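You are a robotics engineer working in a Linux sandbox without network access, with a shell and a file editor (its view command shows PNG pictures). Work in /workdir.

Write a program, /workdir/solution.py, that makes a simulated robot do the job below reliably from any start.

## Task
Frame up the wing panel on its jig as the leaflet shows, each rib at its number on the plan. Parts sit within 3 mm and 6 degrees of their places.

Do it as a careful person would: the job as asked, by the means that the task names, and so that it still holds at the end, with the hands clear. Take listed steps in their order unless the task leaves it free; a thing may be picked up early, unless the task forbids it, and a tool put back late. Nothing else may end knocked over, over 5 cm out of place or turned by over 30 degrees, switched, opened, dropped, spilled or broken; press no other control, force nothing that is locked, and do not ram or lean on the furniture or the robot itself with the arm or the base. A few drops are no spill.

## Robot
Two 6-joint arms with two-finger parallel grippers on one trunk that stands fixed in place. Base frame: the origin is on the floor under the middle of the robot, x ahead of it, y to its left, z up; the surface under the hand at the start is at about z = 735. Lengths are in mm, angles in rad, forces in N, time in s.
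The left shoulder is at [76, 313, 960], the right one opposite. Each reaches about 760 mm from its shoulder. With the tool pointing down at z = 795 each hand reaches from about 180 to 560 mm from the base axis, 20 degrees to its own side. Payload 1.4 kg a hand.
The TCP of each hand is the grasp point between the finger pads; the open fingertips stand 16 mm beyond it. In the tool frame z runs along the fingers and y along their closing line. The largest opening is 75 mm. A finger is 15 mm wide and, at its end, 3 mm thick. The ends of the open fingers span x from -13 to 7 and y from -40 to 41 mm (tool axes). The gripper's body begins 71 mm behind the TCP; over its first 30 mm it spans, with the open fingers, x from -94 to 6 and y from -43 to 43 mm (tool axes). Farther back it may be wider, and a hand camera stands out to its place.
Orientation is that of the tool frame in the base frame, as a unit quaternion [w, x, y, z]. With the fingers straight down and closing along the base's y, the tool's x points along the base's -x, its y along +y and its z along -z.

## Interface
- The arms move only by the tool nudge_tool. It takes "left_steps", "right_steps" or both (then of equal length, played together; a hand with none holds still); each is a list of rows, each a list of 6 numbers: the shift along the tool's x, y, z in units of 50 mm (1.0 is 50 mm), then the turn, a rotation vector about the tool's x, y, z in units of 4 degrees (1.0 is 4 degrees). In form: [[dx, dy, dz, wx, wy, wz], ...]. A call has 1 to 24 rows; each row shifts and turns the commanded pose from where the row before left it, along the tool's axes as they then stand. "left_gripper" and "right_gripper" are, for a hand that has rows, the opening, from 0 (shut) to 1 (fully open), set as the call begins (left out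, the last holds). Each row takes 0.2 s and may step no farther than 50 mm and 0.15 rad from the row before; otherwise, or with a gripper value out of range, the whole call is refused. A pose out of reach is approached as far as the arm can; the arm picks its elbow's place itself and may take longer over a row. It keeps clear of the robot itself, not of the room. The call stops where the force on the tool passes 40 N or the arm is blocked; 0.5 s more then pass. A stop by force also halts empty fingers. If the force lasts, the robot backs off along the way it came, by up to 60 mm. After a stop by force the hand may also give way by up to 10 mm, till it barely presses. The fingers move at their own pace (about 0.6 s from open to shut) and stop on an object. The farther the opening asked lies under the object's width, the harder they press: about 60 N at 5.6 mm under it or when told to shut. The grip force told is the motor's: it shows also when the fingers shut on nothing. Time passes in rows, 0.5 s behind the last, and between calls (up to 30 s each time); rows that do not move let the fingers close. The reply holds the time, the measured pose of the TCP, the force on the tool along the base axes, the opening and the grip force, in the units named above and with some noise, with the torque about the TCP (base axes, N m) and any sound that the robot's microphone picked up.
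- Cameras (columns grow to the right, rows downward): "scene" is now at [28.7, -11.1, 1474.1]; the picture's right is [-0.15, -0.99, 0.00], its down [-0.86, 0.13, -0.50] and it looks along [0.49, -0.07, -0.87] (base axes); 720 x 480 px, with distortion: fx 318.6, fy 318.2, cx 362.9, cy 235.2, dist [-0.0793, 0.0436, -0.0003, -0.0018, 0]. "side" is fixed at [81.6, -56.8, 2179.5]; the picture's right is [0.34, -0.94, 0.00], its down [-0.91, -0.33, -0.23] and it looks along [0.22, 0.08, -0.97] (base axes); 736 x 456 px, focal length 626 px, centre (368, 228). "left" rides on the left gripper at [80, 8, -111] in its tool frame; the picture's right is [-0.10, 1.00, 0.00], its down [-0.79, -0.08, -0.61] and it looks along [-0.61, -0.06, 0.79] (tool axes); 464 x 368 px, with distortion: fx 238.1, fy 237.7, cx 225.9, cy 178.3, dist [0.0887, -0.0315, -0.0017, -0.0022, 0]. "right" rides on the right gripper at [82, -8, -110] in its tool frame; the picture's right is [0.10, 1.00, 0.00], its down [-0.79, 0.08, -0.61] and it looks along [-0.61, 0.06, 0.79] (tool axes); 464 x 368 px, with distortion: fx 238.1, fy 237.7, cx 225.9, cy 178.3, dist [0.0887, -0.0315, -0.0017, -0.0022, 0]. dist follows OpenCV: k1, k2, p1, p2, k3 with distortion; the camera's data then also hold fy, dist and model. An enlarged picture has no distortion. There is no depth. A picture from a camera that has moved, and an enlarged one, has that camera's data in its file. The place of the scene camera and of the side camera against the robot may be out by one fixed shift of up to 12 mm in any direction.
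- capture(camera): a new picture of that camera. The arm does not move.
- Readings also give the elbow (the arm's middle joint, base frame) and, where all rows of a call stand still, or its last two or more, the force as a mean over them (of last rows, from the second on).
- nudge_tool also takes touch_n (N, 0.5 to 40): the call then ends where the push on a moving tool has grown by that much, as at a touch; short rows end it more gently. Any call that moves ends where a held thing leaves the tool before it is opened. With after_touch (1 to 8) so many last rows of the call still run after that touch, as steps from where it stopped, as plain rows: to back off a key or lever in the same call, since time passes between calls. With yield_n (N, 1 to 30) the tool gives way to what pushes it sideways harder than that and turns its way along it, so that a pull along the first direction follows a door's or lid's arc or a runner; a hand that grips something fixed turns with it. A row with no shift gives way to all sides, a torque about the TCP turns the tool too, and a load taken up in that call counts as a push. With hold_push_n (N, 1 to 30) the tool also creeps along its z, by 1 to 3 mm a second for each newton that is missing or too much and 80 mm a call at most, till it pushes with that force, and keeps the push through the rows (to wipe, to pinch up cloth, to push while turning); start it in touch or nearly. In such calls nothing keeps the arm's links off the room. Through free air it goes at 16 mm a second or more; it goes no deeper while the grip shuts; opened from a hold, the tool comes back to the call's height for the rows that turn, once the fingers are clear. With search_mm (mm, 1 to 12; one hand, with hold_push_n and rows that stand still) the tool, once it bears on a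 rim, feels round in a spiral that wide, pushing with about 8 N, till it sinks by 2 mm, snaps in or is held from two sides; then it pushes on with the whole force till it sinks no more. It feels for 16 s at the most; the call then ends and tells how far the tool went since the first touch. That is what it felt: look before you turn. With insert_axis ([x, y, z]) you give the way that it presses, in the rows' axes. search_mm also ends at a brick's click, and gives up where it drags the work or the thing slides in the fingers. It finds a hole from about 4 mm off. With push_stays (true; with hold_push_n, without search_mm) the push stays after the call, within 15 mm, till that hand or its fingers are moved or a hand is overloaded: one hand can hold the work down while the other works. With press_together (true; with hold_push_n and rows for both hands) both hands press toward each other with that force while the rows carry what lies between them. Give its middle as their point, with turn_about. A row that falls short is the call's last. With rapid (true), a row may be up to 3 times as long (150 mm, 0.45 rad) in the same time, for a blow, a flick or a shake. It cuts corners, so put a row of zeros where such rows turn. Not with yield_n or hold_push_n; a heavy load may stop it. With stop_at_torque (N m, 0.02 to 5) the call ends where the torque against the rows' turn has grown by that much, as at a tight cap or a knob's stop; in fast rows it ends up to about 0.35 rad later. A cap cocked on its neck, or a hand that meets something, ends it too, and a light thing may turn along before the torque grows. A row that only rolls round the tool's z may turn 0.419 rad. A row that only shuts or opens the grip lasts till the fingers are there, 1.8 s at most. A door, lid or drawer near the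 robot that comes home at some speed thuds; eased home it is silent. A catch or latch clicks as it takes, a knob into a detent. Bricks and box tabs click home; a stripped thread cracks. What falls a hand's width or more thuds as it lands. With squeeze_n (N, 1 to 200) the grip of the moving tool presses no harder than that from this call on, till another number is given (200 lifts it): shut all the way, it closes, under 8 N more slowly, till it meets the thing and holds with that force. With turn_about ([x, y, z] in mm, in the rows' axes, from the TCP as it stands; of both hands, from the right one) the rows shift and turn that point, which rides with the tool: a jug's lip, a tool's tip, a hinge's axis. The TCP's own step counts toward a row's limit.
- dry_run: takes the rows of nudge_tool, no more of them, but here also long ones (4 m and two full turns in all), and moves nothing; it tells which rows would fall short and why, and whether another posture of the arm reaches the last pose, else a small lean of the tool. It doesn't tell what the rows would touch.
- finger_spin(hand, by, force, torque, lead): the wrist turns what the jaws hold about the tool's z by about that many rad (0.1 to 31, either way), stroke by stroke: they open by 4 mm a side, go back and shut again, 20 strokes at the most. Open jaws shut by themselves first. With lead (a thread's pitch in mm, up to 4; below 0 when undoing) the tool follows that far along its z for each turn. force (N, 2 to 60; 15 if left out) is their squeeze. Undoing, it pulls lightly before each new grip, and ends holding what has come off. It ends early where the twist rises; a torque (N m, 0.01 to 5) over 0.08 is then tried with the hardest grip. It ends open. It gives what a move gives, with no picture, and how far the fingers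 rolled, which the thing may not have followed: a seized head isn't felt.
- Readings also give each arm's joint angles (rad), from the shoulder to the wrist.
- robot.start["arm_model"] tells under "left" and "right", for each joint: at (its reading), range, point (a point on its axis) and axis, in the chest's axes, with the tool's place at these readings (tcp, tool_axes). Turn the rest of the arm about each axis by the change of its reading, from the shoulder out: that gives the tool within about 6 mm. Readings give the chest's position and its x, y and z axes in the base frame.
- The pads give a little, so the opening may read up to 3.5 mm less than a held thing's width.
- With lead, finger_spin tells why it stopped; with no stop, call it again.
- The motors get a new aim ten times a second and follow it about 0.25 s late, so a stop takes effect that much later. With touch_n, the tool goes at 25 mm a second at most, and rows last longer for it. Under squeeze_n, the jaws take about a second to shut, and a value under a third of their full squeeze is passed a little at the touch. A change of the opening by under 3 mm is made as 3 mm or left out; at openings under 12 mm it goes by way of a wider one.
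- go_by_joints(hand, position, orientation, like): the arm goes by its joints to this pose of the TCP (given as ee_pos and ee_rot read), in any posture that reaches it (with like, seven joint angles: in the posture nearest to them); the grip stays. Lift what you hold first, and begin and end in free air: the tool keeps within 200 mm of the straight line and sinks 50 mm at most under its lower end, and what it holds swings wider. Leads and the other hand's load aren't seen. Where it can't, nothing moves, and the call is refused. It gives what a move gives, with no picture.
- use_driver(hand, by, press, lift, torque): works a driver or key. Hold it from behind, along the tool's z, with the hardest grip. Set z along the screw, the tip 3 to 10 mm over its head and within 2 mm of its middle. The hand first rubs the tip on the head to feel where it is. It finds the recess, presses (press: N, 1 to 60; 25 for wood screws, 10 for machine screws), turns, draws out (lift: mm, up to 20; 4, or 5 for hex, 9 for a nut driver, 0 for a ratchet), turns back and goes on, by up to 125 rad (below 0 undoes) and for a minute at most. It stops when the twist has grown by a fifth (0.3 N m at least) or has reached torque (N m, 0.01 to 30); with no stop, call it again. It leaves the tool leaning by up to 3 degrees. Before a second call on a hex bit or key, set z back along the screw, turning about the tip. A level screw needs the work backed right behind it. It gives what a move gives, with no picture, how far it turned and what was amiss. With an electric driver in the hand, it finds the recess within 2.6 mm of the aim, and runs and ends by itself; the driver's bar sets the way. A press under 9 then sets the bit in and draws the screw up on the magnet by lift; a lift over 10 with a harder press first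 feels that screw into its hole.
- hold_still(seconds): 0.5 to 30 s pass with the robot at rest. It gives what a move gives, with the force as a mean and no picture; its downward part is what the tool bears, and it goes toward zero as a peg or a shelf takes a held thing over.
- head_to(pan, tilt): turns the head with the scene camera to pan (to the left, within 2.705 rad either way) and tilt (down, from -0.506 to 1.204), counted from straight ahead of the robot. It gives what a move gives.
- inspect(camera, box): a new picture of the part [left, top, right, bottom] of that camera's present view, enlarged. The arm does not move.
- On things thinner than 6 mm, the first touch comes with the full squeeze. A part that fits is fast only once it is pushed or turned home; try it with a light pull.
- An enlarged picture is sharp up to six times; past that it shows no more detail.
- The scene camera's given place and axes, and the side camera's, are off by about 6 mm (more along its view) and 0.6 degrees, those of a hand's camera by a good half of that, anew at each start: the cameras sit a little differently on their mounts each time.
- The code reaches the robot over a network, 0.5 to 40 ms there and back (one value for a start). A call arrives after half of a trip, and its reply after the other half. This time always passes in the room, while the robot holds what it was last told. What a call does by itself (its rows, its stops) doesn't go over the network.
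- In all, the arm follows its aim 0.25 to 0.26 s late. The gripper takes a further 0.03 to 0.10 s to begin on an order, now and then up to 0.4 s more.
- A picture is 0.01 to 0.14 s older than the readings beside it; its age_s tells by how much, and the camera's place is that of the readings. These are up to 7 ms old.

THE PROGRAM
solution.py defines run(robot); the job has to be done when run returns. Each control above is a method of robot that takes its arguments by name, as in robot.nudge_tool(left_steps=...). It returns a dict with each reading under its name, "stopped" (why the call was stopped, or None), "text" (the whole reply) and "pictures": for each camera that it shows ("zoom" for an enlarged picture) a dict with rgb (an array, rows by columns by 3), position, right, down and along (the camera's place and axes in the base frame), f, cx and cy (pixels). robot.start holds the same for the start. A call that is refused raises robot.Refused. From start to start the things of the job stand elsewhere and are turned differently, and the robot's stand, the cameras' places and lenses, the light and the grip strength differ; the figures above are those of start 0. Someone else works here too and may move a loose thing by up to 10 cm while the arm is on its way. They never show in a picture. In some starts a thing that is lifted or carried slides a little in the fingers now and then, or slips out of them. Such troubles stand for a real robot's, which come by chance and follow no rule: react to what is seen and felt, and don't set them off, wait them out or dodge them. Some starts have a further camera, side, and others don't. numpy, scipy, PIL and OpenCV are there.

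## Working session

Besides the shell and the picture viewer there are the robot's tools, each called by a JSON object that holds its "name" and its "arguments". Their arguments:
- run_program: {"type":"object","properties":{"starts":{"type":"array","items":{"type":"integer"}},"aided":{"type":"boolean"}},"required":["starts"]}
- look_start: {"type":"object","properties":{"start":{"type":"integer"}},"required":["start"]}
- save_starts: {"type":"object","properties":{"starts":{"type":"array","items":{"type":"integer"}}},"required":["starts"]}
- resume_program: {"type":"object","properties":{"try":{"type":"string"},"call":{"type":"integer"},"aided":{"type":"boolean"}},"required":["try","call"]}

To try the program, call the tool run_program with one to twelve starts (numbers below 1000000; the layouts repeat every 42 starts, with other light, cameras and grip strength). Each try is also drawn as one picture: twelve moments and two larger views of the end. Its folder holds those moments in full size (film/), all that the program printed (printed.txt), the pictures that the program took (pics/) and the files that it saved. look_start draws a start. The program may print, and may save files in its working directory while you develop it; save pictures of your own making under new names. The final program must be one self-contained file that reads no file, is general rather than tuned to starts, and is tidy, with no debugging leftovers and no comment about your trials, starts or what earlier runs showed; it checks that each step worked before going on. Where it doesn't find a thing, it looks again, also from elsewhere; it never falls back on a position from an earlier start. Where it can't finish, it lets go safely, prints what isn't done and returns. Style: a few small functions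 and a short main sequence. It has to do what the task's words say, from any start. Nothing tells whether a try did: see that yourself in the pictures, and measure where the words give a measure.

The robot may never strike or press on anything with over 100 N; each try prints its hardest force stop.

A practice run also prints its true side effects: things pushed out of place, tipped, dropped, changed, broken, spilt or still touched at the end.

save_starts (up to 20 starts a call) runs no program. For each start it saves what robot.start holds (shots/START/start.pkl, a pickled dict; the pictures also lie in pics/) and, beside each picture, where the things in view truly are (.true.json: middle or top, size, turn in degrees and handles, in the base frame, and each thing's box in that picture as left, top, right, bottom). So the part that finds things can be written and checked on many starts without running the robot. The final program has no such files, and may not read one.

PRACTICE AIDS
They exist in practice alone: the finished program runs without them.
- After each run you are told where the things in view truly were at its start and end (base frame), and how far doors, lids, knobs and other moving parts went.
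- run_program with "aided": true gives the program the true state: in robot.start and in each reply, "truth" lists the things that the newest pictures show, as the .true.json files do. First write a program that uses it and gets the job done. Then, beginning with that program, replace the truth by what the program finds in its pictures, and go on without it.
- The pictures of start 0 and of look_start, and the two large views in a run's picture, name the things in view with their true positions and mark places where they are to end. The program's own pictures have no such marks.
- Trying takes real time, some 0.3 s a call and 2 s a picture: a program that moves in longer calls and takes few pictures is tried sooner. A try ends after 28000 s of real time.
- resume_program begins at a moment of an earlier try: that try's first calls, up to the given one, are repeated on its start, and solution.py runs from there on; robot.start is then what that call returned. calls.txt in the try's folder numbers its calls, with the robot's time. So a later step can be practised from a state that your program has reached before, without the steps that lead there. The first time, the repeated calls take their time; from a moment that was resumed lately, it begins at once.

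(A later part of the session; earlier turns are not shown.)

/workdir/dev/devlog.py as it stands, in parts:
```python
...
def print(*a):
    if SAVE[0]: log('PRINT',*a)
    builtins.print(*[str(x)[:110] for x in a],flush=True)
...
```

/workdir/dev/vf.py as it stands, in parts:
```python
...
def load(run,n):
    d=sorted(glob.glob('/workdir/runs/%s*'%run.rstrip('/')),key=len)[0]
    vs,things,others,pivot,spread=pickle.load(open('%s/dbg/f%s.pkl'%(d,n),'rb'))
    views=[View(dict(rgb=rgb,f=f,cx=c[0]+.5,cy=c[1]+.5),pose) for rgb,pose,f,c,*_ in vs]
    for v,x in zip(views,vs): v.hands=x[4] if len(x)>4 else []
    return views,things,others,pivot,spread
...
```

View /workdir/runs/047_start92/film.png

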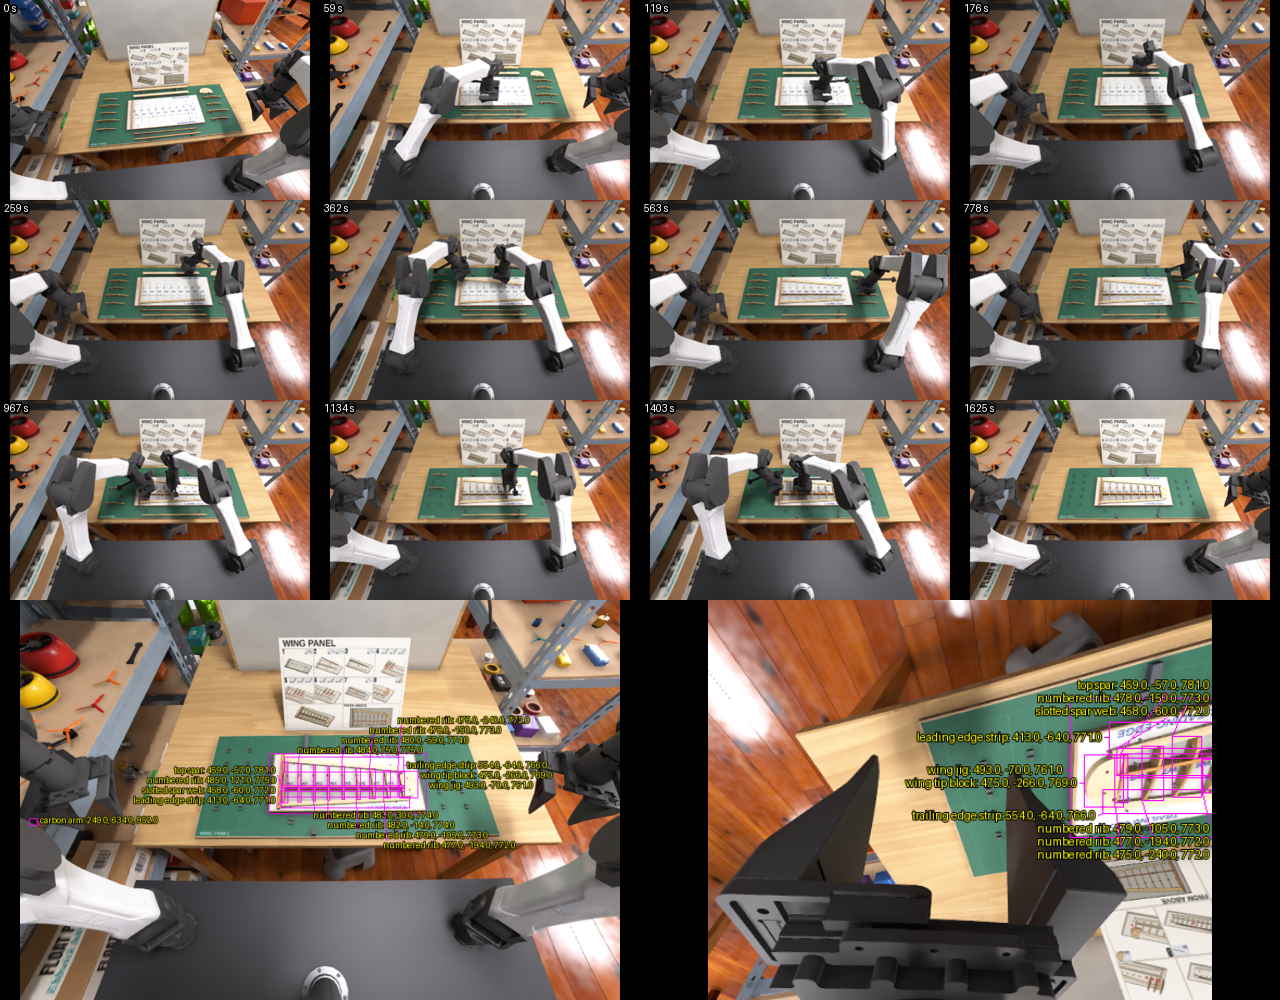

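```bash
cd /workdir; ls start0/pics shots/0 shots/0/pics; python3 -c "
import json,glob
for f in sorted(glob.glob('shots/0/pics/*scene*.true.json')):
    d=json.load(open(f))
    for t in (d if isinstance(d,list) else d.get('things',d)): print(t)
"; cat src/b_shapes.py
```

```text
shots/0:
pics
start.pkl

shots/0/pics:
000_left.json
000_left.png
000_left.true.json
000_right.json
000_right.png
000_right.true.json
000_scene.json
000_scene.png
000_scene.true.json
000_side.json
000_side.png
000_side.true.json

start0/pics:
000_left.json
000_left.png
000_right.json
000_right.png
000_scene.json
000_scene.png
000_side.json
000_side.png
{'name': 'wing jig', 'centre': [443.0, -20.0, 761.0], 'size': [470.0, 214.0, 28.0], 'yaw': -90.0, 'tilt': 0, 'foot_top_z': [747.0, 775.0], 'box': [249, 196, 440, 289]}
{'name': 'leading edge strip', 'centre': [630.0, -14.0, 767.0], 'size': [384.0, 28.0, 17.0], 'yaw': -93.0, 'tilt': 0, 'foot_top_z': [759.0, 776.0], 'box': [263, 171, 367, 190]}
{'name': 'trailing edge strip', 'centre': [584.0, -14.0, 762.0], 'size': [384.0, 63.0, 7.0], 'yaw': -84.0, 'tilt': 0, 'foot_top_z': [759.0, 766.0], 'box': [264, 186, 359, 205]}
{'name': 'slotted spar web', 'centre': [309.0, -10.0, 756.0], 'size': [376.0, 4.0, 19.0], 'yaw': -90.0, 'tilt': 0, 'foot_top_z': [747.0, 766.0], 'box': [264, 272, 421, 299]}
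{'name': 'numbered rib', 'centre': [411.0, -365.0, 759.0], 'size': [4.0, 152.0, 25.0], 'yaw': -180.0, 'tilt': 0, 'foot_top_z': [747.0, 772.0], 'box': [444, 223, 498, 234]}
{'name': 'numbered rib', 'centre': [411.0, 332.0, 759.0], 'size': [4.0, 145.0, 24.0], 'yaw': 180.0, 'tilt': 0, 'foot_top_z': [747.0, 771.0], 'box': [173, 262, 234, 273]}
{'name': 'numbered rib', 'centre': [523.0, -362.0, 758.0], 'size': [4.0, 138.0, 23.0], 'yaw': 180.0, 'tilt': 0, 'foot_top_z': [747.0, 770.0], 'box': [435, 191, 480, 200]}
{'name': 'numbered rib', 'centre': [523.0, 334.0, 758.0], 'size': [4.0, 131.0, 22.0], 'yaw': 180.0, 'tilt': 0, 'foot_top_z': [747.0, 769.0], 'box': [180, 225, 232, 235]}
{'name': 'numbered rib', 'centre': [355.0, -360.0, 758.0], 'size': [4.0, 124.0, 21.0], 'yaw': -180.0, 'tilt': 0, 'foot_top_z': [747.0, 768.0], 'box': [453, 243, 499, 252]}
{'name': 'numbered rib', 'centre': [355.0, 337.0, 757.0], 'size': [4.0, 117.0, 20.0], 'yaw': -180.0, 'tilt': 0, 'foot_top_z': [747.0, 767.0], 'box': [175, 284, 225, 294]}
{'name': 'numbered rib', 'centre': [467.0, -357.0, 757.0], 'size': [4.0, 110.0, 19.0], 'yaw': 180.0, 'tilt': 0, 'foot_top_z': [747.0, 766.0], 'box': [443, 208, 481, 216]}
{'name': 'numbered rib', 'centre': [467.0, 339.0, 756.0], 'size': [4.0, 103.0, 18.0], 'yaw': 180.0, 'tilt': 0, 'foot_top_z': [747.0, 765.0], 'box': [182, 244, 224, 253]}
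{'name': 'numbered rib', 'centre': [579.0, 340.0, 756.0], 'size': [4.0, 96.0, 17.0], 'yaw': 180.0, 'tilt': 0, 'foot_top_z': [747.0, 764.0], 'box': [187, 210, 224, 217]}
{'name': 'top spar', 'centre': [277.0, -20.0, 762.0], 'size': [372.0, 6.0, 6.0], 'yaw': -90.0, 'tilt': 0, 'foot_top_z': [759.0, 765.0], 'box': [270, 282, 428, 310]}
{'name': 'wing tip block', 'centre': [586.0, -334.0, 753.0], 'size': [47.0, 92.0, 12.0], 'yaw': -4.0, 'tilt': 0, 'foot_top_z': [747.0, 759.0], 'box': [427, 172, 459, 188]}
{'name': 'carbon arm', 'centre': [199.0, 684.0, 952.0], 'size': [115.0, 26.0, 5.0], 'yaw': 3.0, 'tilt': 0, 'foot_top_z': [950.0, 955.0]}
from a_geo import *
# ---------------------------------------------------------------- shapes of the kit

# How a surface looks: its log brightness, log red/blue and log green/red.
MAT, PAPER, WOOD = (-0.6, 0, 0.5), (0, 0, 0), (0, 0.6, 0)
SPRUCE, ORANGE, STEEL, UNKNOWN = (0, 0.76, -0.1), (-0.4, 1.0, -0.3), (-0.7, 0, 0), (np.nan,) * 3


class Shape:
    """Flat faces, with points along their edges and along any printed lines."""

    def __init__(self):
        self.faces, self.normals = [], np.zeros((0, 3))
        self.looks, self.patch = np.zeros((0, 3)), np.zeros(0, int)
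        self.edges, self.lines, self.corners = np.zeros((0, 8)), np.zeros((0, 6)), np.zeros((0, 3))

    @staticmethod
    def along(a, b):
        count = int(np.ceil(1.3 * norm(b - a) ** 0.7))
        steps = (np.arange(count)[:, None] + 1) / (count + 1)
        return np.c_[a + steps * (b - a), np.tile(unit(b - a), (count, 1))]

    def line(self, a, b):
        self.lines = np.r_[self.lines, self.along(np.r_[a, 0.], np.r_[b, 0.])]

    def loft(self, rings, look, smooth=False):
        """Adds the solid whose cross-sections are these rings of points."""
        rings = np.array(rings, float)
        points, first = rings.reshape(-1, 3), len(self.faces)
        index = np.arange(len(points)).reshape(rings.shape[:2])
        loops = [index[0, ::-1], index[-1]]
        loops += [np.array([a[i - 1], a[i], b[i], b[i - 1]])
                  for a, b in zip(index, index[1:]) for i in range(len(a))]
        areas = np.array([np.cross(points[f], points[np.roll(f, -1)]).sum(0) for f in loops])
        normals = unit(areas) * np.sign(sum(a @ points[f[0]] for a, f in zip(areas, loops)))
        owner = {(a, b): first + k for k, f in enumerate(loops) for a, b in zip(f, np.roll(f, -1))}
        for (a, b), face in owner.items():
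            if a < b:
                row = self.along(points[a], points[b])
                self.edges = np.r_[self.edges, np.c_[row, np.tile([face, owner[b, a]], (len(row), 1))]]
        self.faces += [points[f] for f in loops]
        self.normals = np.r_[self.normals, normals]
        self.looks = np.r_[self.looks, np.tile(look, (len(loops), 1))]
        self.patch = np.r_[self.patch, first + np.arange(len(loops)) * (not smooth)]
        self.corners = np.r_[self.corners, points]
        return self

    def plate(self, outline, axis, low, high, look):
        """Adds an outline drawn out along one axis."""
        return self.loft([np.insert(np.array(outline, float), axis, w, 1) for w in (low, high)], look)

    def post(self, x, y, profile, look):
        turn = np.arange(12) * np.pi / 6
        return self.loft([np.c_[x + r * np.cos(turn), y + r * np.sin(turn), z + 0 * turn]
                          for r, z in profile], look, smooth=True)


def box(a0, a1, b0, b1, bevel=0.0):
    if not bevel:
        return [(a0, b0), (a1, b0), (a1, b1), (a0, b1)]
    return [(a0 + bevel, b0), (a1 - bevel, b0), (a1, b0 + bevel), (a1, b1 - bevel),
            (a1 - bevel, b1), (a0 + bevel, b1), (a0, b1 - bevel), (a0, b0 + bevel)]


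def slot(at, width, mouth, floor, bevel):
    """Outline of a slot with a bevelled mouth, toward growing first coordinate."""
    lip = mouth + bevel * np.sign(floor - mouth)
    a, b = at - width / 2, at + width / 2
    return [(a - bevel, mouth), (a, lip), (a, floor), (b, floor), (b, lip), (b + bevel, mouth)]


# The jig's frame: origin in the middle of the plan, x to the trailing edge, y to the root.
SPAR_X, MAT_Z, RAIL_Z = -34.5, -16.0, -4.0


def station(k):
    return 190 - 45.0 * k


def taper(y, root, tip):
    """What is root at the first rib and tip at the last one, at this y."""
    return root + (tip - root) * (station(0) - y) / 360


def leading(y):
    return taper(y, -84.58, -66.81)


def trailing(y):
    return taper(y, 69.28, 31.28)


def web_height(y):
    return taper(y, 18.7, 11.4)


def rib_height(k):
    return taper(station(k), 24.6, 17.4)


def jig_shape():
    jig = Shape().loft([np.insert(box(b - 107, 107 - b, b - 235, 235 - b), 2, z, 1)
                        for b, z in ((0, MAT_Z + 1.2), (0, -1.1), (1.1, -0.05))], WOOD)
    jig.plate(box(-103.45, 104.7, -230.05, 230.05), 2, -0.05, 0, PAPER)
    jig.plate(box(198.5, 209.6, 0, 12.35, 1), 0, -100.7, 97.8, ORANGE)
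    jig.plate(box(74.5, 80.5, 0, 3, 1), 0, SPAR_X - 5.5, SPAR_X + 5.5, ORANGE)
    pins = [(17.7, station(k) + side, 10) for k in range(9) for side in (-4.3, 4.3)]
    pins += [(36.75, -188.6, 7), (-71.4, -188.6, 10), (-0.3, -192.05, 7.8), (-42.35, -192.05, 7.8)]
    for y in (167.5, -147.5):
        for middle, half, height in ((SPAR_X, 4.4, 9), (leading(y) - 4.5, 6.85, 10), (trailing(y) + 11, 13.35, 7)):
            pins += [(middle - half, y, height), (middle + half, y, height)]
    for x, y, height in pins:
        jig.post(x, y, ((2, 0), (2, height - 3.6), (0.9, height)), STEEL)
    for y in map(station, range(9)):
        for side in (-2.49, 2.49):
            jig.line((leading(y), y + side), (trailing(y), y + side))
    for x in (lambda y: SPAR_X - 2.92, lambda y: SPAR_X + 2.92, leading, lambda y: leading(y) - 9.06,
              trailing, lambda y: trailing(y) + 21.97):
        jig.line((x(190), 190), (x(-175), -175))
    return jig


def rib_shape(k):
    """Origin at the foot of its slot, x to the tail."""
    nose, chord, depth = taper(station(k), np.array([-49.05, 151.86, 9.45]), np.array([-31.3, 96.09, 5.6]))
    tail, height = nose + chord, rib_height(k)
    top = [(nose + x * chord, z * height) for x, z in ((0, 0.71), (0.05, 0.83), (0.17, 0.98), (0.55, 0.91), (0.8, 0.64))]
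    top[3:3] = slot(0, 6.5, height, height - 5.9, 1)
    foot = [(nose, 1), (nose + 1, 0)] + slot(0, 4.6, 0, depth, 1.25) + [(tail - 1, 0), (tail, 1)]
    return Shape().plate(top + [(tail, 6.65)] + foot[::-1], 1, -2, 2, WOOD)


def web_shape():
    """Origin at the middle of its foot, x to the tip."""
    top = [(-188, web_height(198))]
    for y in map(station, range(9)):
        top += slot(10 - y, 4.6, web_height(y), web_height(y) / 2 - 0.35, 1.25)
    foot = [(-188, 0)] + slot(-67.5, 6.6, 0, 3.4, 1) + [(188, 0)]
    return Shape().plate(top + [(188, web_height(-178))] + foot[::-1], 1, -2, 2, WOOD)


def strip_shape(half_length, half_width, sweep, *heights):
    """A wedge along x with ends cut askew, from the heights of its two sides at the root and at the tip."""
    return Shape().loft([[(x + y * sweep, y, z) for y, z in np.c_[np.array([-1, 1, 1, -1]) * half_width, (0, 0, rear, front)]]
                         for x, (front, rear) in zip((-half_length, half_length), heights)], WOOD)


def tip_shape():
    """Origin at the middle of the foot of its flat side, x along that side to the trailing edge, y to the root."""
    turn = np.linspace(0, np.pi, 11)
    outline = [(46.2, 0), *zip(46.2 * np.cos(turn), -13 - 34 * np.sin(turn)), (-46.2, 0)]
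    outline += slot(-16.45, 7, 0, -6.2, 0)[1:-1] + slot(35.65, 7, 0, -6.2, 0)[1:-1]
    tip = Shape().plate(outline, 2, 0, 12, WOOD)
    for x in (-24.4, 17.6):
        tip.post(x, -19, ((2.6, 12), (2.6, 12.05)), (-1.2, 0.6, 0))
    return tip


def fingertip_shape(width):
    """The very ends of the fingers, in the tool's frame."""
    tips = Shape()
    for side in (-1, 1):
        tips.loft([np.insert(box(back, 6.6, side * (width / 2 + 0.1), side * (width / 2 + thick)), 2, z, 1)
                   for back, thick, z in ((-3.75, 3.0, 16), (-18.2, 5.8, 0))], (-2, 0, 0))
    tips.edges = tips.edges[tips.edges[:, 2] > 1]
    return tips


def hand_shape(width):
    """Generous outlines of the fingers, the gripper's body and its camera, in the tool's frame."""
    hand = Shape().plate(box(-96, 10, -46, 46), 2, -190, -62, UNKNOWN).plate(box(10, 108, -32, 32), 2, -150, -95, UNKNOWN)
    for side in (-1, 1):
        hand.loft([np.insert(box(back, 8.5, side * (width / 2 - 0.5), side * (width / 2 + thick)), 2, z, 1)
                   for back, thick, z in ((-7, 5, 18), (-32, 12, -12), (-96, 34, -62))], UNKNOWN)
    return hand
```

```bash
cd /workdir; cat src/a_geo.py | sed -n 40,60p; cat src/c_vision.py; ls dev dev/pics | head -150
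```

```text
    return np.asarray(points, float) @ pose[:3, :3].T + pose[:3, 3]


def gap(a, b):
    """Shift and turn that lead from pose a to pose b, along the outer axes."""
    return np.r_[b[:3, 3] - a[:3, 3], Rotation.from_matrix(b[:3, :3] @ a[:3, :3].T).as_rotvec()]


def unit(v):
    return v / (norm(v, axis=-1, keepdims=True) + 1e-12)


from b_shapes import *
# ---------------------------------------------------------------- fitting shapes to pictures

LINE = 3
RANDOM = np.random.default_rng(0)


def camera_pose(picture):
    return from_axes(picture["position"], [picture[k] for k in ("right", "down", "along")])


def enlarged(robot, camera, pose, points):
    """A new picture, from the camera at this pose, that just takes in these points (or everything)."""
    points = np.array([[-9, -9, 1], [9, 9, 1.]]) if points is None else carry(inv(pose), points)
    told = robot.start["pictures"][camera]
    size = np.array(told["rgb"].shape[1::-1])
    uv = np.clip(points[:, :2] / np.maximum(points[:, 2:], 1) * told["f"] + (told["cx"], told["cy"]), 0, size)
    half = size / 2 * np.clip((np.ptp(uv, axis=0) / size).max(), 0.2, 1)
    middle = np.clip((uv.min(0) + uv.max(0)) / 2, half, size - half)
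    area = np.clip(np.r_[middle - half, middle + half], 0, np.r_[size, size])
    return robot.inspect(camera=camera, box=area.tolist())["pictures"]["zoom"]


def moved(move, things):
    return [(shape, move @ pose) for shape, pose in things]


def padded(points, margin):
    """The points, each moved by the margin along every axis, either way."""
    return (np.reshape(points, (-1, 1, 3)) + margin * np.r_[np.eye(3), -np.eye(3)]).reshape(-1, 3)


class View:
    """An undistorted picture, the pose of its camera, and the hands that may hide things in it."""

    def __init__(self, picture, pose):
        self.rgb, self.pose, self.hands = picture["rgb"].astype(np.float32), pose, []
        self.f, self.centre = picture["f"], np.array([picture["cx"], picture["cy"]]) - 0.5
        self.size = np.array(self.rgb.shape[1::-1])

    def project(self, points):
        p = carry(inv(self.pose), points)
        return p[..., :2] / np.maximum(p[..., 2:], 1) * self.f + self.centre

    def on_plane(self, uv, height):
        """The points at this height that are seen at these pixels."""
        rays = np.insert((uv - self.centre) / self.f, 2, 1, -1) @ self.pose[:3, :3].T
        return self.pose[:3, 3] + rays * (height - self.pose[2, 3]) / rays[..., 2:]

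    def around(self, points, margin):
        """The part of this view around these points."""
        uv, part = self.project(points), copy.copy(self)
        low = np.clip(uv.min(0) - margin, 0, self.size - 16).astype(int)
        high = np.clip(uv.max(0) + margin, low + 16, self.size).astype(int)
        part.rgb, part.centre, part.size = self.rgb[low[1]:high[1], low[0]:high[0]], self.centre - low, high - low
        return part

    def inside(self, uv, margin):
        return ((uv > margin) & (uv < self.size - 1 - margin)).all(-1)

    def motion(self, points, pivot):
        """How the points move in the picture with each shift and turn about the pivot."""
        axes = pivot[:3, :3].T
        moves = np.concatenate([np.broadcast_to(axes, (len(points), 3, 3)),
                                np.cross(axes, (points - pivot[:3, 3])[:, None])], 1)
        return (self.project(points[:, None] + 1e-4 * moves) - self.project(points)[:, None]) * 1e4


def tones(rgb):
    r, g, b = np.moveaxis(np.log(np.maximum(rgb, 0) + 10), -1, 0)
    return np.stack([(r + g) / 2, r - b, g - r], -1)


def clip_near(face):
    if face[:, 2].min() > 15:
        return face
    kept = []
    for a, b in zip(np.roll(face, 1, 0), face):
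        if (a[2] > 15) != (b[2] > 15):
            kept.append(a + (b - a) * (15 - a[2]) / (b[2] - a[2]))
        if b[2] > 15:
            kept.append(b)
    return np.array(kept)


def render(view, things):
    """The number of the face seen at each pixel, counted through all things; -1 where there is none."""
    seen, nearness = np.full(view.size[::-1], -1), np.zeros(view.size[::-1], np.float32)
    u, v = (((np.arange(n) - c) / view.f).astype(np.float32) for n, c in zip(view.size, view.centre))
    first = 0
    for shape, pose in things:
        local = inv(view.pose) @ pose
        points = carry(local, np.concatenate(shape.faces))
        starts = np.cumsum([0] + [len(f) for f in shape.faces])
        normals = shape.normals @ local[:3, :3].T
        reach = (normals * points[starts[:-1]]).sum(1)
        beyond = np.c_[points[:, :2] < points[:, 2:] * (u[0], v[0]), points[:, :2] > points[:, 2:] * (u[-1], v[-1])]
        for k in np.flatnonzero((reach < -1e-3) & ~np.logical_and.reduceat(beyond, starts[:-1]).any(1)):
            face = clip_near(points[starts[k]:starts[k + 1]])
            if len(face) < 3:
                continue
            uv = face[:, :2] / face[:, 2:] * view.f + view.centre
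            (u0, v0), (u1, v1) = np.maximum(uv.min(0), 0).astype(int), np.minimum(uv.max(0) + 2, view.size).astype(int)
            if u0 < u1 and v0 < v1:
                mask = cv2.fillPoly(np.zeros((v1 - v0, u1 - u0), np.uint8),
                                    [np.round((uv - (u0, v0)) * 16).astype(np.int32)], 1, shift=4)
                a, b, c = (normals[k] / reach[k]).astype(np.float32)
                near = a * u[u0:u1] + (b * v[v0:v1, None] + c)
                front = (mask > 0) & (near > nearness[v0:v1, u0:u1])
                nearness[v0:v1, u0:u1][front], seen[v0:v1, u0:u1][front] = near[front], first + k
        first += len(shape.faces)
    return seen


def features(view, things, others):
    """Visible edge and line points of the things, as rows of: point, picture normal, tone, weight."""
    seen = render(view, things + others)
    starts = np.cumsum([0] + [len(shape.faces) for shape, _ in things + others])
    patch = np.concatenate([s.patch + k for (s, _), k in zip(things + others, starts)] + [[-1]])
    normals = np.concatenate([s.normals @ pose[:3, :3].T for s, pose in things + others] + [[Z]])
    looks = np.concatenate([s.looks for s, _ in things + others] + [[UNKNOWN]])
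    looks[:, 0] += 0.9 * (np.maximum(normals[:, 2], 0) - 1)
    rows = [np.zeros((0, 7))]
    for (shape, pose), first in zip(things, starts):
        for marks in (shape.edges, shape.lines):
            points = carry(pose, marks[:, :3])
            uv = view.project(points)
            across = unit(view.project(points + 0.1 * marks[:, 3:6] @ pose[:3, :3].T) - uv)[:, ::-1] * (1, -1)
            keep = view.inside(uv, 6) & ((points - view.pose[:3, 3]) @ view.pose[:3, 2] > 20)
            marks, points, uv, across = marks[keep], points[keep], uv[keep], across[keep]
            at = np.round(uv[:, None] + across[:, None] * np.array([-3.5, -1.6, 1.6, 3.5])[:, None]).astype(int)
            beside = seen[at[..., 1], at[..., 0]]
            if marks.shape[1] == 6:
                tone, weight = np.full(len(uv), LINE), 2.0 * (np.abs(looks[beside] - PAPER) < 0.05).all((1, 2))
            else:
                own = marks[:, 6:].astype(int) + first
                facing = (normals[own] * (view.pose[:3, 3] - points)[:, None]).sum(2) > 0
                shown = (patch[beside[:, 1:3], None] == patch[own][:, None]).any(1) & facing
                bare = (beside >= first) & (beside < first + len(shape.faces))
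                outline = (facing.sum(1) == 1) & (shown.any(1) | (bare[:, 1] != bare[:, 2]))
                crease = shown.all(1) & (patch[own[:, 0]] != patch[own[:, 1]])
                step = np.nan_to_num(looks[beside[:, 2]] - looks[beside[:, 1]]) * (0.4, 1, 0.9)
                tone = np.abs(step).argmax(1)
                step = step[np.arange(len(tone)), tone]
                clean = (np.abs(looks[beside[:, ::2]] - looks[beside[:, 1::2]]) < 0.25).all((1, 2))
                weight = (outline | crease) * (np.abs(step) > 0.15) * np.where(clean, 1, 0.2)
                across = across * np.sign(step)[:, None]
            rows.append(np.c_[points, across, tone, weight][weight > 0])
    return np.concatenate(rows)


def candidates(view, rows, reach):
    """For each feature the offsets along its normal where the picture has such an edge, and their weights."""
    uv, across, tone = view.project(rows[:, :3]), rows[:, 3:5], rows[:, 5].astype(int)
    steps = np.arange(-reach - 4, reach + 4.1, 0.5)
    profile = 0
    for slide in (-2.25, -0.75, 0.75, 2.25):
        at = (uv + slide * across[:, ::-1] * (1, -1))[:, None] + steps[:, None] * across[:, None]
        profile += cv2.remap(view.rgb, at.astype(np.float32), None, cv2.INTER_CUBIC, None, cv2.BORDER_REPLICATE) / 4
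    toned = tones(gaussian_filter1d(profile, 1.2, 1))
    rise = (toned[:, 10:-2] - toned[:, 2:-10])[np.arange(len(uv)), :, tone % LINE]
    sharp = norm(gaussian_filter1d(profile, 1.6, 1, order=1), axis=2)[:, 6:-6]
    left, middle, right = toned[:, :-12, 0], toned[:, 6:-6, 0], toned[:, 12:, 0]
    line = (tone == LINE)[:, None]
    peak = np.where(line, (left + right) / 2 - middle, sharp)
    strength = np.where(line, (np.minimum(left, right) - middle - 0.008) / 0.05, np.minimum(rise / 0.15, sharp / 2.5) - 0.2)
    a, b, c = peak[:, :-2], peak[:, 1:-1], peak[:, 2:]
    top = (b > a) & (b >= c)
    offset = steps[7:-7] + 0.25 * (a - c) / np.where(top, a - 2 * b + c, 1e9)
    weight = np.clip(strength[:, 1:-1], 0, 1) * top
    weight *= np.sqrt(np.abs(b) / (np.abs(b * (weight > 0)).max(1, keepdims=True) + 1e-9))
    best = np.argsort(-weight, 1)[:, :3]
    return np.take_along_axis(offset, best, 1), np.take_along_axis(weight, best, 1)


def edge_maps(view, kinds):
    """Half-size maps of how much each place looks like a feature of a kind (tone and one of 16 directions)."""
    toned = tones(cv2.GaussianBlur(view.rgb, (0, 0), 0.9))
    slopes = [cv2.resize(cv2.Sobel(toned, -1, *d), None, fx=0.5, fy=0.5, interpolation=cv2.INTER_AREA) for d in ((1, 0), (0, 1))]
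    light, maps = np.ascontiguousarray(toned[..., 0]), []
    for tone, turn in (divmod(kind, 16) for kind in kinds):
        c, s = np.cos(turn * np.pi / 8), np.sin(turn * np.pi / 8)
        if tone == LINE:
            sides = [np.roll(light, (round(k * s), round(k * c)), (0, 1)) for k in (-3, 3)]
            strength = cv2.resize(np.maximum(np.minimum(*sides) - light, 0), slopes[0].shape[1::-1], interpolation=cv2.INTER_AREA) / 0.04
        else:
            du, dv = slopes[0][..., tone], slopes[1][..., tone]
            strength = (c * du + s * dv - 1.2 * np.abs(s * du - c * dv)) / (0.6, 0.35, 0.3)[tone]
        maps.append(np.clip(strength - 0.2, 0, 1).astype(np.float32))
    return maps


def search(views, found, pivot, spread):
    """The likeliest shift and turn about the pivot, in units of the spread, from coarse to fine."""
    flow = np.concatenate([v.motion(r[:, :3], pivot) for v, r in zip(views, found)]) * spread[:, None]
    rows = np.concatenate(found)
    slope = np.einsum("nkj,nj->nk", flow, rows[:, 3:5])
    lever = ((slope @ inv(slope.T @ slope / len(rows) + 4 * np.eye(6))) * slope).sum(1) * np.sqrt(rows[:, 6]) + 1e-9
    chosen = np.searchsorted(np.cumsum(lever), (np.arange(300) + 0.5) / 300 * lever.sum())
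    flow, rows = flow[chosen], rows[chosen]
    source = np.repeat(np.arange(len(views)), [len(r) for r in found])[chosen]
    kind = rows[:, 5].astype(int) * 16 + np.round(np.arctan2(rows[:, 4], rows[:, 3]) * 8 / np.pi).astype(int) % 16
    pairs, layer = np.unique(np.c_[source, kind], axis=0, return_inverse=True)
    maps = sum((edge_maps(v, pairs[pairs[:, 0] == k, 1]) for k, v in enumerate(views)), [])
    uv = np.concatenate([v.project(r[:, :3]) for v, r in zip(views, found)])[chosen]
    metric = np.einsum("nkj,nlj->kl", flow, flow) / len(flow)
    height, width = np.max([m.shape for m in maps], 0) + 2
    blur, best, scatter = max(np.sqrt(np.trace(metric)) / 5, 1.5), np.zeros((1, 6)), np.eye(6) * 1.3
    while blur > 1.2:
        stack = np.zeros((len(maps), height, width), np.float32)
        for k, m in enumerate(maps):
            soft = cv2.GaussianBlur(m, (0, 0), blur / 2)
            soft = (soft - 0.6 * cv2.blur(soft, (int(3 * blur) | 1,) * 2)) * blur
            stack[k, 1:m.shape[0] + 1, 1:m.shape[1] + 1] = np.minimum(soft, 1)
        for count in (4000, 1500):
            trial = np.r_[best, best[RANDOM.integers(len(best), size=count)] + RANDOM.normal(size=(count, 6)) @ scatter.T]
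            at = [np.clip((uv[:, j] + trial @ flow[..., j].T) / 2 + 1.25, 0, n - 1).astype(int) for j, n in enumerate((width, height))]
            score = stack[layer.ravel(), at[1], at[0]].mean(1) - 0.002 * (trial ** 2).sum(1)
            best = trial[np.argsort(-score)[:25]]
            scatter = np.linalg.cholesky(inv(2 * np.eye(6) + metric / (0.6 * blur) ** 2))
        blur /= 1.8
    return best[0]


class Fit:
    """Moves things about a pivot, within a spread along its axes, till their edges lie on the pictures'.

    move: the change of their poses. support: the share of their edges that was found.
    """

    def __init__(self, views, things, others, pivot, spread):
        self.args = [(v.rgb.astype(np.uint8), v.pose.copy(), v.f, v.centre, v.hands) for v in views], things, others, pivot, spread  #DEV
        spread = np.array(spread, float) * (1, 1, 1, DEG, DEG, DEG)
        self.move, self.support = np.eye(4), 0.0
        self.doubt, self.count = spread, 0  #DEV
        state, corners = np.zeros(6), np.concatenate([carry(pose, shape.corners) for shape, pose in things])
        views = [v.around(padded(corners, 3 * spread[:3].max()), 30) for v in views]
        views = [v for v in views if v.size.min() > 20]
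        for reach in (None, 6, 3):
            here = pivot @ frame(*(state * spread).reshape(2, 3))
            found = [features(v, moved(self.move, things), others + v.hands) for v in views]
            used = [(v, r) for v, r in zip(views, found) if len(r) > 3]
            if sum(len(r) for _, r in used) < 15:
                self.support = 0.0
                return
            if reach:
                state = self.refine(used, here, spread, state, reach)
            else:
                state = search(*zip(*used), here, spread)
            self.move = pivot @ frame(*(state * spread).reshape(2, 3)) @ inv(pivot)

    def refine(self, used, pivot, spread, start, reach):
        rows = np.concatenate([r for _, r in used])
        slope = np.concatenate([np.einsum("nkj,nj->nk", v.motion(r[:, :3], pivot), r[:, 3:5]) for v, r in used]) * spread
        offset, strength = (np.concatenate(c) for c in zip(*(candidates(v, r, reach) for v, r in used)))
        step = np.zeros(6)
        for width in np.geomspace(reach / 2, reach / 4, 8):
            belief = strength * np.exp(-0.5 * ((offset - (slope @ step)[:, None]) / width) ** 2)
            belief /= belief.sum(1, keepdims=True) + 0.1
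            weight = belief * rows[:, 6:]
            knowledge = slope.T @ (slope * weight.sum(1, keepdims=True)) + np.eye(6)
            step = np.linalg.solve(knowledge, slope.T @ (weight * offset).sum(1) - start)
        total = slope.T @ (slope * rows[:, 6:]) + np.eye(6)
        lever = ((slope @ inv(total)) * slope).sum(1) * rows[:, 6]
        self.support = lever @ belief.sum(1) / lever.sum()
        self.doubt, self.count = np.sqrt(np.diag(inv(knowledge))) * spread, int(belief.sum())  #DEV
        self.used, self.belief, self.resid = used, belief.sum(1), (belief * (offset - (slope @ step)[:, None])).sum(1) / (belief.sum(1) + 1e-9)  #DEV
        return start + step


def track(views, things, others, pivot, spread, enough=0.7):
    """A fit that also searches much farther off, unless it has found enough nearby."""
    near = Fit(views, things, others, pivot, spread)
    if near.support > enough:
        return near
    rough = Fit(views, things, others, pivot, np.multiply(spread, 4))
    far = Fit(views, moved(rough.move, things), others, rough.move @ pivot, spread)
    far.move = far.move @ rough.move
    if far.support > near.support + 0.1: note('   WIDE', near.support, far.support, deg(twist(inv(pivot) @ far.move @ pivot)))  #DEV
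    far.args = near.args  #DEV
    return far if far.support > near.support + 0.1 else near
dev:
__pycache__
a1.py
a2.py
a3.py
a4.py
b_shapes_G.py
ba.py
dbg.py
devlog.py
e2.py
e3.py
e4.py
e5.py
e6.py
e7.py
e8.py
final_047.py
fit0.py
fit1.py
fit2.py
kin.py
lg.sh
lib0.py
lint.py
mem.log
mem.sh
mk.sh
mont.py
s1.py
s2.py
s3.py
s4.py
s5.py
s6.py
src_028
src_030
src_031
src_045
t1.py
t10.py
t11.py
t12.py
t13.py
t13b.py
t14.py
t15.py
t16.py
t17.py
t18.py
t19.py
t2.py
t20.py
t21.py
t22.py
t23.py
t24.py
t25.py
t26.py
t3.py
t4.py
t5.py
t6.py
t7.py
t8.py
t9.py
vf.py
vis0.py
vv.pkl
vv2.pkl
vv3.pkl
whole.py
x0.py
x1.py
x2.py
x3.pyls: cannot access 'dev/pics': No such file or directory
```

```bash
cd /workdir; ls runs/047_start92/film runs/047_start92/pics | head -30; cat start0/pics/000_side.json; cat start0/pics/000_scene.json; grep -l "spar" dev/*.py | head -30; ls; python3 -c "
from PIL import Image
im=Image.open('start0/pics/000_side.png'); print(im.size)
im=Image.open('start0/pics/000_scene.png'); print(im.size)
"
```

```text
runs/047_start92/film:
00_0s.png
01_59s.png
02_119s.png
03_176s.png
04_259s.png
05_362s.png
06_563s.png
07_778s.png
08_967s.png
09_1134s.png
10_1403s.png
11_1625s.png

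runs/047_start92/pics:
000_left.json
000_left.png
000_right.json
000_right.png
000_scene.json
000_scene.png
000_side.json
000_side.png
005_zoom.json
005_zoom.png
006_zoom.json
006_zoom.png
007_zoom.json
007_zoom.png
008_zoom.json
{"position": [81.6, -56.8, 2179.5], "right": [0.3397, -0.9405, 0.0], "down": [-0.9146, -0.3303, -0.2332], "along": [0.2193, 0.0792, -0.9724], "f": 626.4, "cx": 368.0, "cy": 228.0, "age_s": 0.07}{"position": [28.7, -11.1, 1474.1], "right": [-0.147, -0.9891, 0.0], "down": [-0.8569, 0.1273, -0.4995], "along": [0.4941, -0.0734, -0.8663], "f": 318.6, "cx": 362.9, "cy": 235.2, "fy": 318.2, "dist": [-0.0793, 0.0436, -0.0003, -0.0018, 0], "model": "radial", "age_s": 0.033}dev/b_shapes_G.py
dev/devlog.py
dev/e6.py
dev/final_047.py
dev/s3.py
dev/t17.py
dev/t25.py
dev/t3.py
dev/t4.py
dev/whole.py
dev
pics
runs
shots
solution.py
src
start0
(736, 456)
(720, 480)
```

View /workdir/start0/pics/000_scene.png

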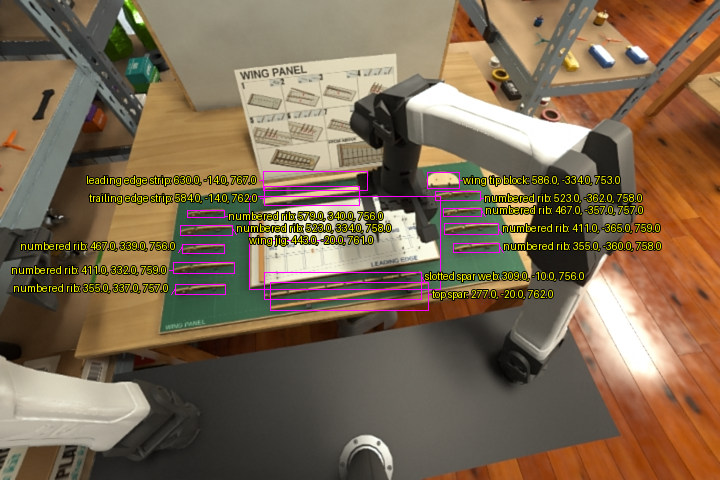

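```bash
cd /workdir; ls -la pics | head -80; ls runs | head -20; for f in dev/e1.py dev/e2.py dev/e3.py; do echo "== $f"; head -40 $f 2>/dev/null; done
```

```text
total 9536
drwxr-xr-x 2 agent agent    4096 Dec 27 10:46 .
drwxr-xr-x 8 agent agent    4096 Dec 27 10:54 ..
-rw-r--r-- 1 agent agent 4745157 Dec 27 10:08 all.png
-rw-r--r-- 1 agent agent 1013014 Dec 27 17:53 m.png
-rw-r--r-- 1 agent agent 2340780 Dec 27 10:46 m0.png
-rw-r--r-- 1 agent agent  712449 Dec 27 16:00 m1.png
-rw-r--r-- 1 agent agent  934745 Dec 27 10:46 m2.png
002_start0
005_start0
006_start0
007_start0
007_start1
008_start1
009_start1
010_start0
010_start12
011_start0
011_start12
012_start0
013_start5
014_start12
014_start5
015_start0
015_start12
016_start12
017_start12
018_start12
== dev/e1.py
== dev/e2.py
from lib0 import *
def run(robot):
    L=Arm(robot,'left');R=Arm(robot,'right'); out=[]
    def shot(A,boxes,tag):
        for b in boxes:
            r=robot.capture(camera=A.side) if b is None else robot.inspect(camera=A.side,box=b)
            p=list(r['pictures'].values())[0]
            out.append((tag,A.side,A.M,A.q,b,p)); print(len(out),tag,b,p['rgb'].shape,p['f'],p['cx'],p['cy'],A.M[:3,3])
    def sc(b):
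        p=robot.inspect(camera='scene',box=b)['pictures']['zoom']; out.append(('scene','scene',None,None,b,p))
    R.goto(pose([200,-470,1000],-30))
    for b in ([240,175,450,315],[240,200,350,295],[310,190,400,285],[370,180,460,275]): sc(b)
    top=[None,[0,0,464,200],[100,0,340,180]]
    for y in (170,50):
        L.goto(pose([490,y,850],0)); shot(L,top,f'jig{y}')
    L.goto(pose([440,150,815],-90)); shot(L,top,'jigside')
    L.goto(pose([440,180,880],-90)); 
    L.goto(pose([440,330,880],0)); 
    L.goto(pose([400,330,820],0,15),grip=0); shot(L,top,'ribs'); L.send([L.cmd]*3,grip=1); shot(L,top,'ribs')
    L.goto(pose([250,450,1000],0))
    R.goto(pose([490,-200,900],0))
    for y in (-200,-80):
        R.goto(pose([490,y,850],0)); shot(R,top,f'jig{y}')
    R.goto(pose([440,-200,815],90)); shot(R,top,'jigside')
    R.goto(pose([440,-200,900],0))
    R.goto(pose([300,-120,830],0,15)); shot(R,top,'web')
    R.goto(pose([580,-330,850],0,10)); shot(R,top,'tip')
    R.goto(pose([580,-200,830],45,10)); shot(R,top,'strips')
    pickle.dump(out,open('out.pkl','wb'))
== dev/e3.py
from lib0 import *
def both(robot,arms,qs):
    a={}
    for A,Q in zip(arms,qs):
        rows=[]
        for q in Q:
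            G=A.K.fk(q);D=inv(A.cmd)@G; rows.append(list(D[:3,3]/50)+list(np.degrees(rv(D[:3,:3]))/4)); A.cmd=G; A.qc=q
        a[A.side+'_steps']=rows
    r=robot.nudge_tool(**a)
    for A in arms: A.read(r)
    return r
def run(robot):
    L=Arm(robot,'left');R=Arm(robot,'right'); log=[]
    L.goto(pose([420,150,840],0,10)); R.goto(pose([300,-250,840],-90,0))
    AR=(L,R); q0=[A.qc.copy() for A in AR]
    def rec(tag,r): log.append((tag,r['time'],[(A.qc.copy(),A.q.copy(),A.qr.copy(),A.M.copy(),r[A.side+'_contact_force'],r[A.side+'_wrist_torque']) for A in AR]))
    amp=np.array([16,50,36,28,28,24])/1000
    for j in range(6):
        e=np.eye(6)[j]*amp[j]
        for t in list(np.linspace(0,1,6)[1:])+list(np.linspace(1,-1,17)[1:])+list(np.linspace(-1,1,17)[1:])+[0]:
            rec(j,both(robot,AR,[[q+e*t] for q in q0]))
    pickle.dump(log,open('log.pkl','wb'))
```

```bash
cd /workdir; ls runs/002_start0 runs/002_start0/pics | head -80; ls shots/54321/pics; ls -d runs/* | wc -l; df -h . | tail -1
```

```text
runs/002_start0:
calls.txt
film
film.png
pics
printed.txt
solution.py

runs/002_start0/pics:
000_left.json
000_left.png
000_right.json
000_right.png
000_scene.json
000_scene.png
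000_side.json
000_side.png
002_zoom.json
002_zoom.png
003_zoom.json
003_zoom.png
004_zoom.json
004_zoom.png
005_zoom.json
005_zoom.png
006_zoom.json
006_zoom.png
007_zoom.json
007_zoom.png
008_zoom.json
008_zoom.png
009_zoom.json
009_zoom.png
010_zoom.json
010_zoom.png
011_zoom.json
011_zoom.png
012_zoom.json
012_zoom.png
013_zoom.json
013_zoom.png
000_left.json
000_left.png
000_left.true.json
000_right.json
000_right.png
000_right.true.json
000_scene.json
000_scene.png
000_scene.true.json
000_side.json
000_side.png
000_side.true.json
118
/dev/vda        252G   33G   49G  41% /
```

```bash
cd /workdir; cat runs/002_start0/solution.py; python3 - <<'E'
from PIL import Image
import glob
fs=sorted(glob.glob('runs/002_start0/pics/*zoom.png'))
W=Image.new('RGB',(4*400,3*270))
for i,f in enumerate(fs[:12]):
    im=Image.open(f); print(f,im.size); W.paste(im.resize((400,270)),((i%4)*400,(i//4)*270))
W.save('pics/m.png')
E
```

```text
import numpy as np
from PIL import Image
def run(robot):
    s=robot.start
    print(s.keys())
    # move right arm away
    r=robot.nudge_tool(right_steps=[[0.3,-0.9,-0.1,0,0,0]]*8)
    print(r['text'])
    print(r.keys(), r['pictures'].keys())
    r=robot.inspect(camera='scene',box=[225,45,425,178])
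    print(r['text'])
    z=r['pictures']['zoom']; print({k:(v if k!='rgb' else v.shape) for k,v in z.items()})
    for box in ([230,55,330,122],[310,50,410,117],[240,105,340,172],[315,105,415,172],[240,175,450,315],[240,190,360,270],[330,190,450,270],[160,200,280,300],[410,165,530,265],[250,255,350,320],[250,160,350,220]):
        r=robot.inspect(camera='scene',box=box)
        z=r['pictures']['zoom']; print({k:(v if k!='rgb' else v.shape) for k,v in z.items()})
runs/002_start0/pics/002_zoom.png (720, 482)
runs/002_start0/pics/003_zoom.png (720, 482)
runs/002_start0/pics/004_zoom.png (720, 482)
runs/002_start0/pics/005_zoom.png (720, 482)
runs/002_start0/pics/006_zoom.png (720, 482)
runs/002_start0/pics/007_zoom.png (720, 482)
runs/002_start0/pics/008_zoom.png (720, 482)
runs/002_start0/pics/009_zoom.png (720, 482)
runs/002_start0/pics/010_zoom.png (720, 482)
runs/002_start0/pics/011_zoom.png (720, 482)
runs/002_start0/pics/012_zoom.png (720, 482)
runs/002_start0/pics/013_zoom.png (720, 482)
```

View /workdir/pics/m.png

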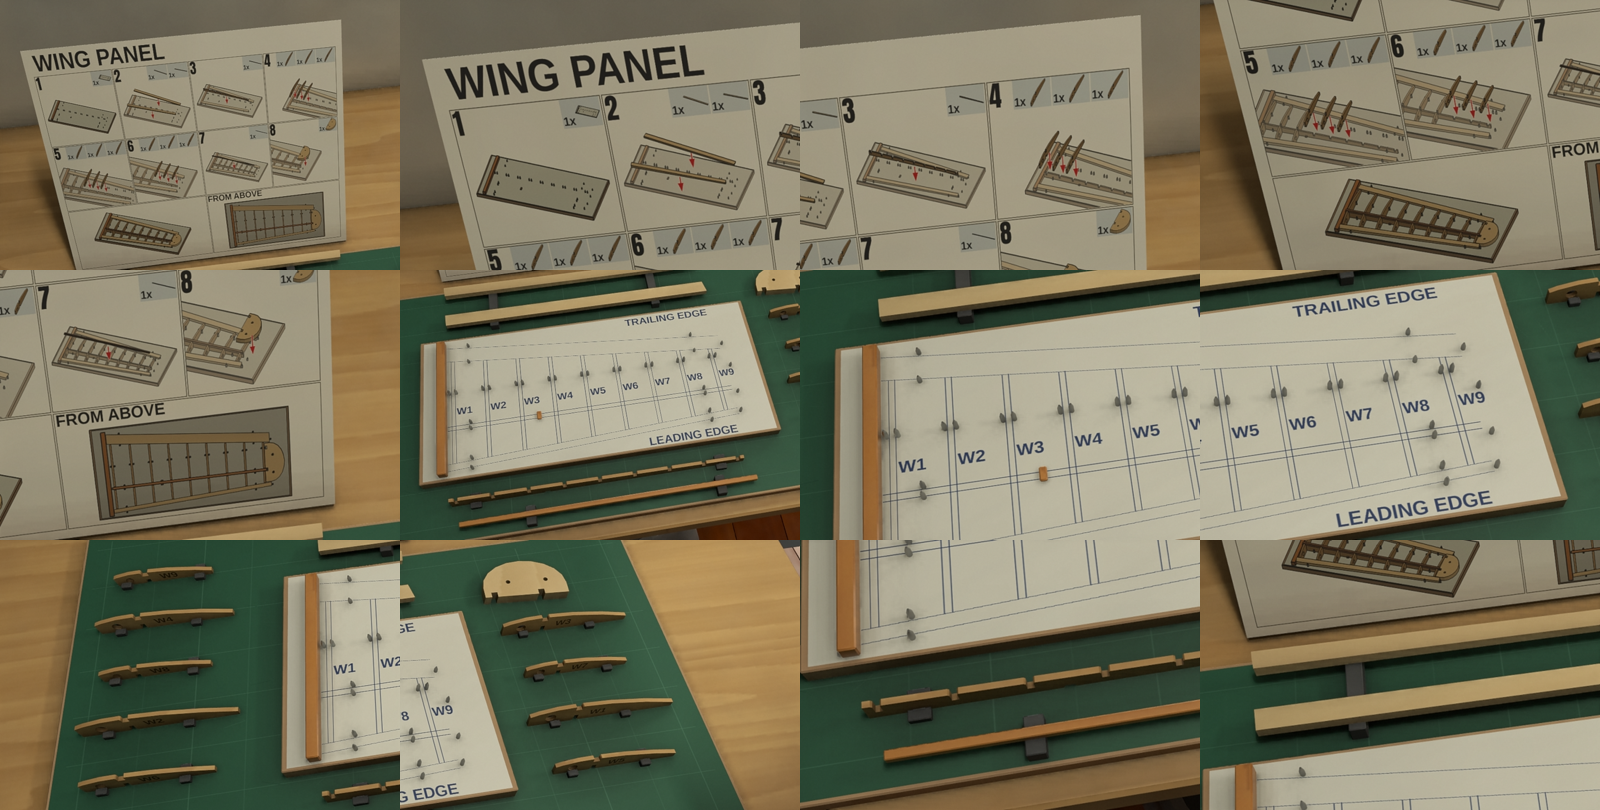

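```bash
cd /workdir; python3 - <<'E'
from PIL import Image
im=Image.open('runs/002_start0/pics/006_zoom.png').crop((150,230,560,460)).resize((1640,920),Image.BICUBIC)
im.save('pics/m.png')
E
```

```text
(no output)
```

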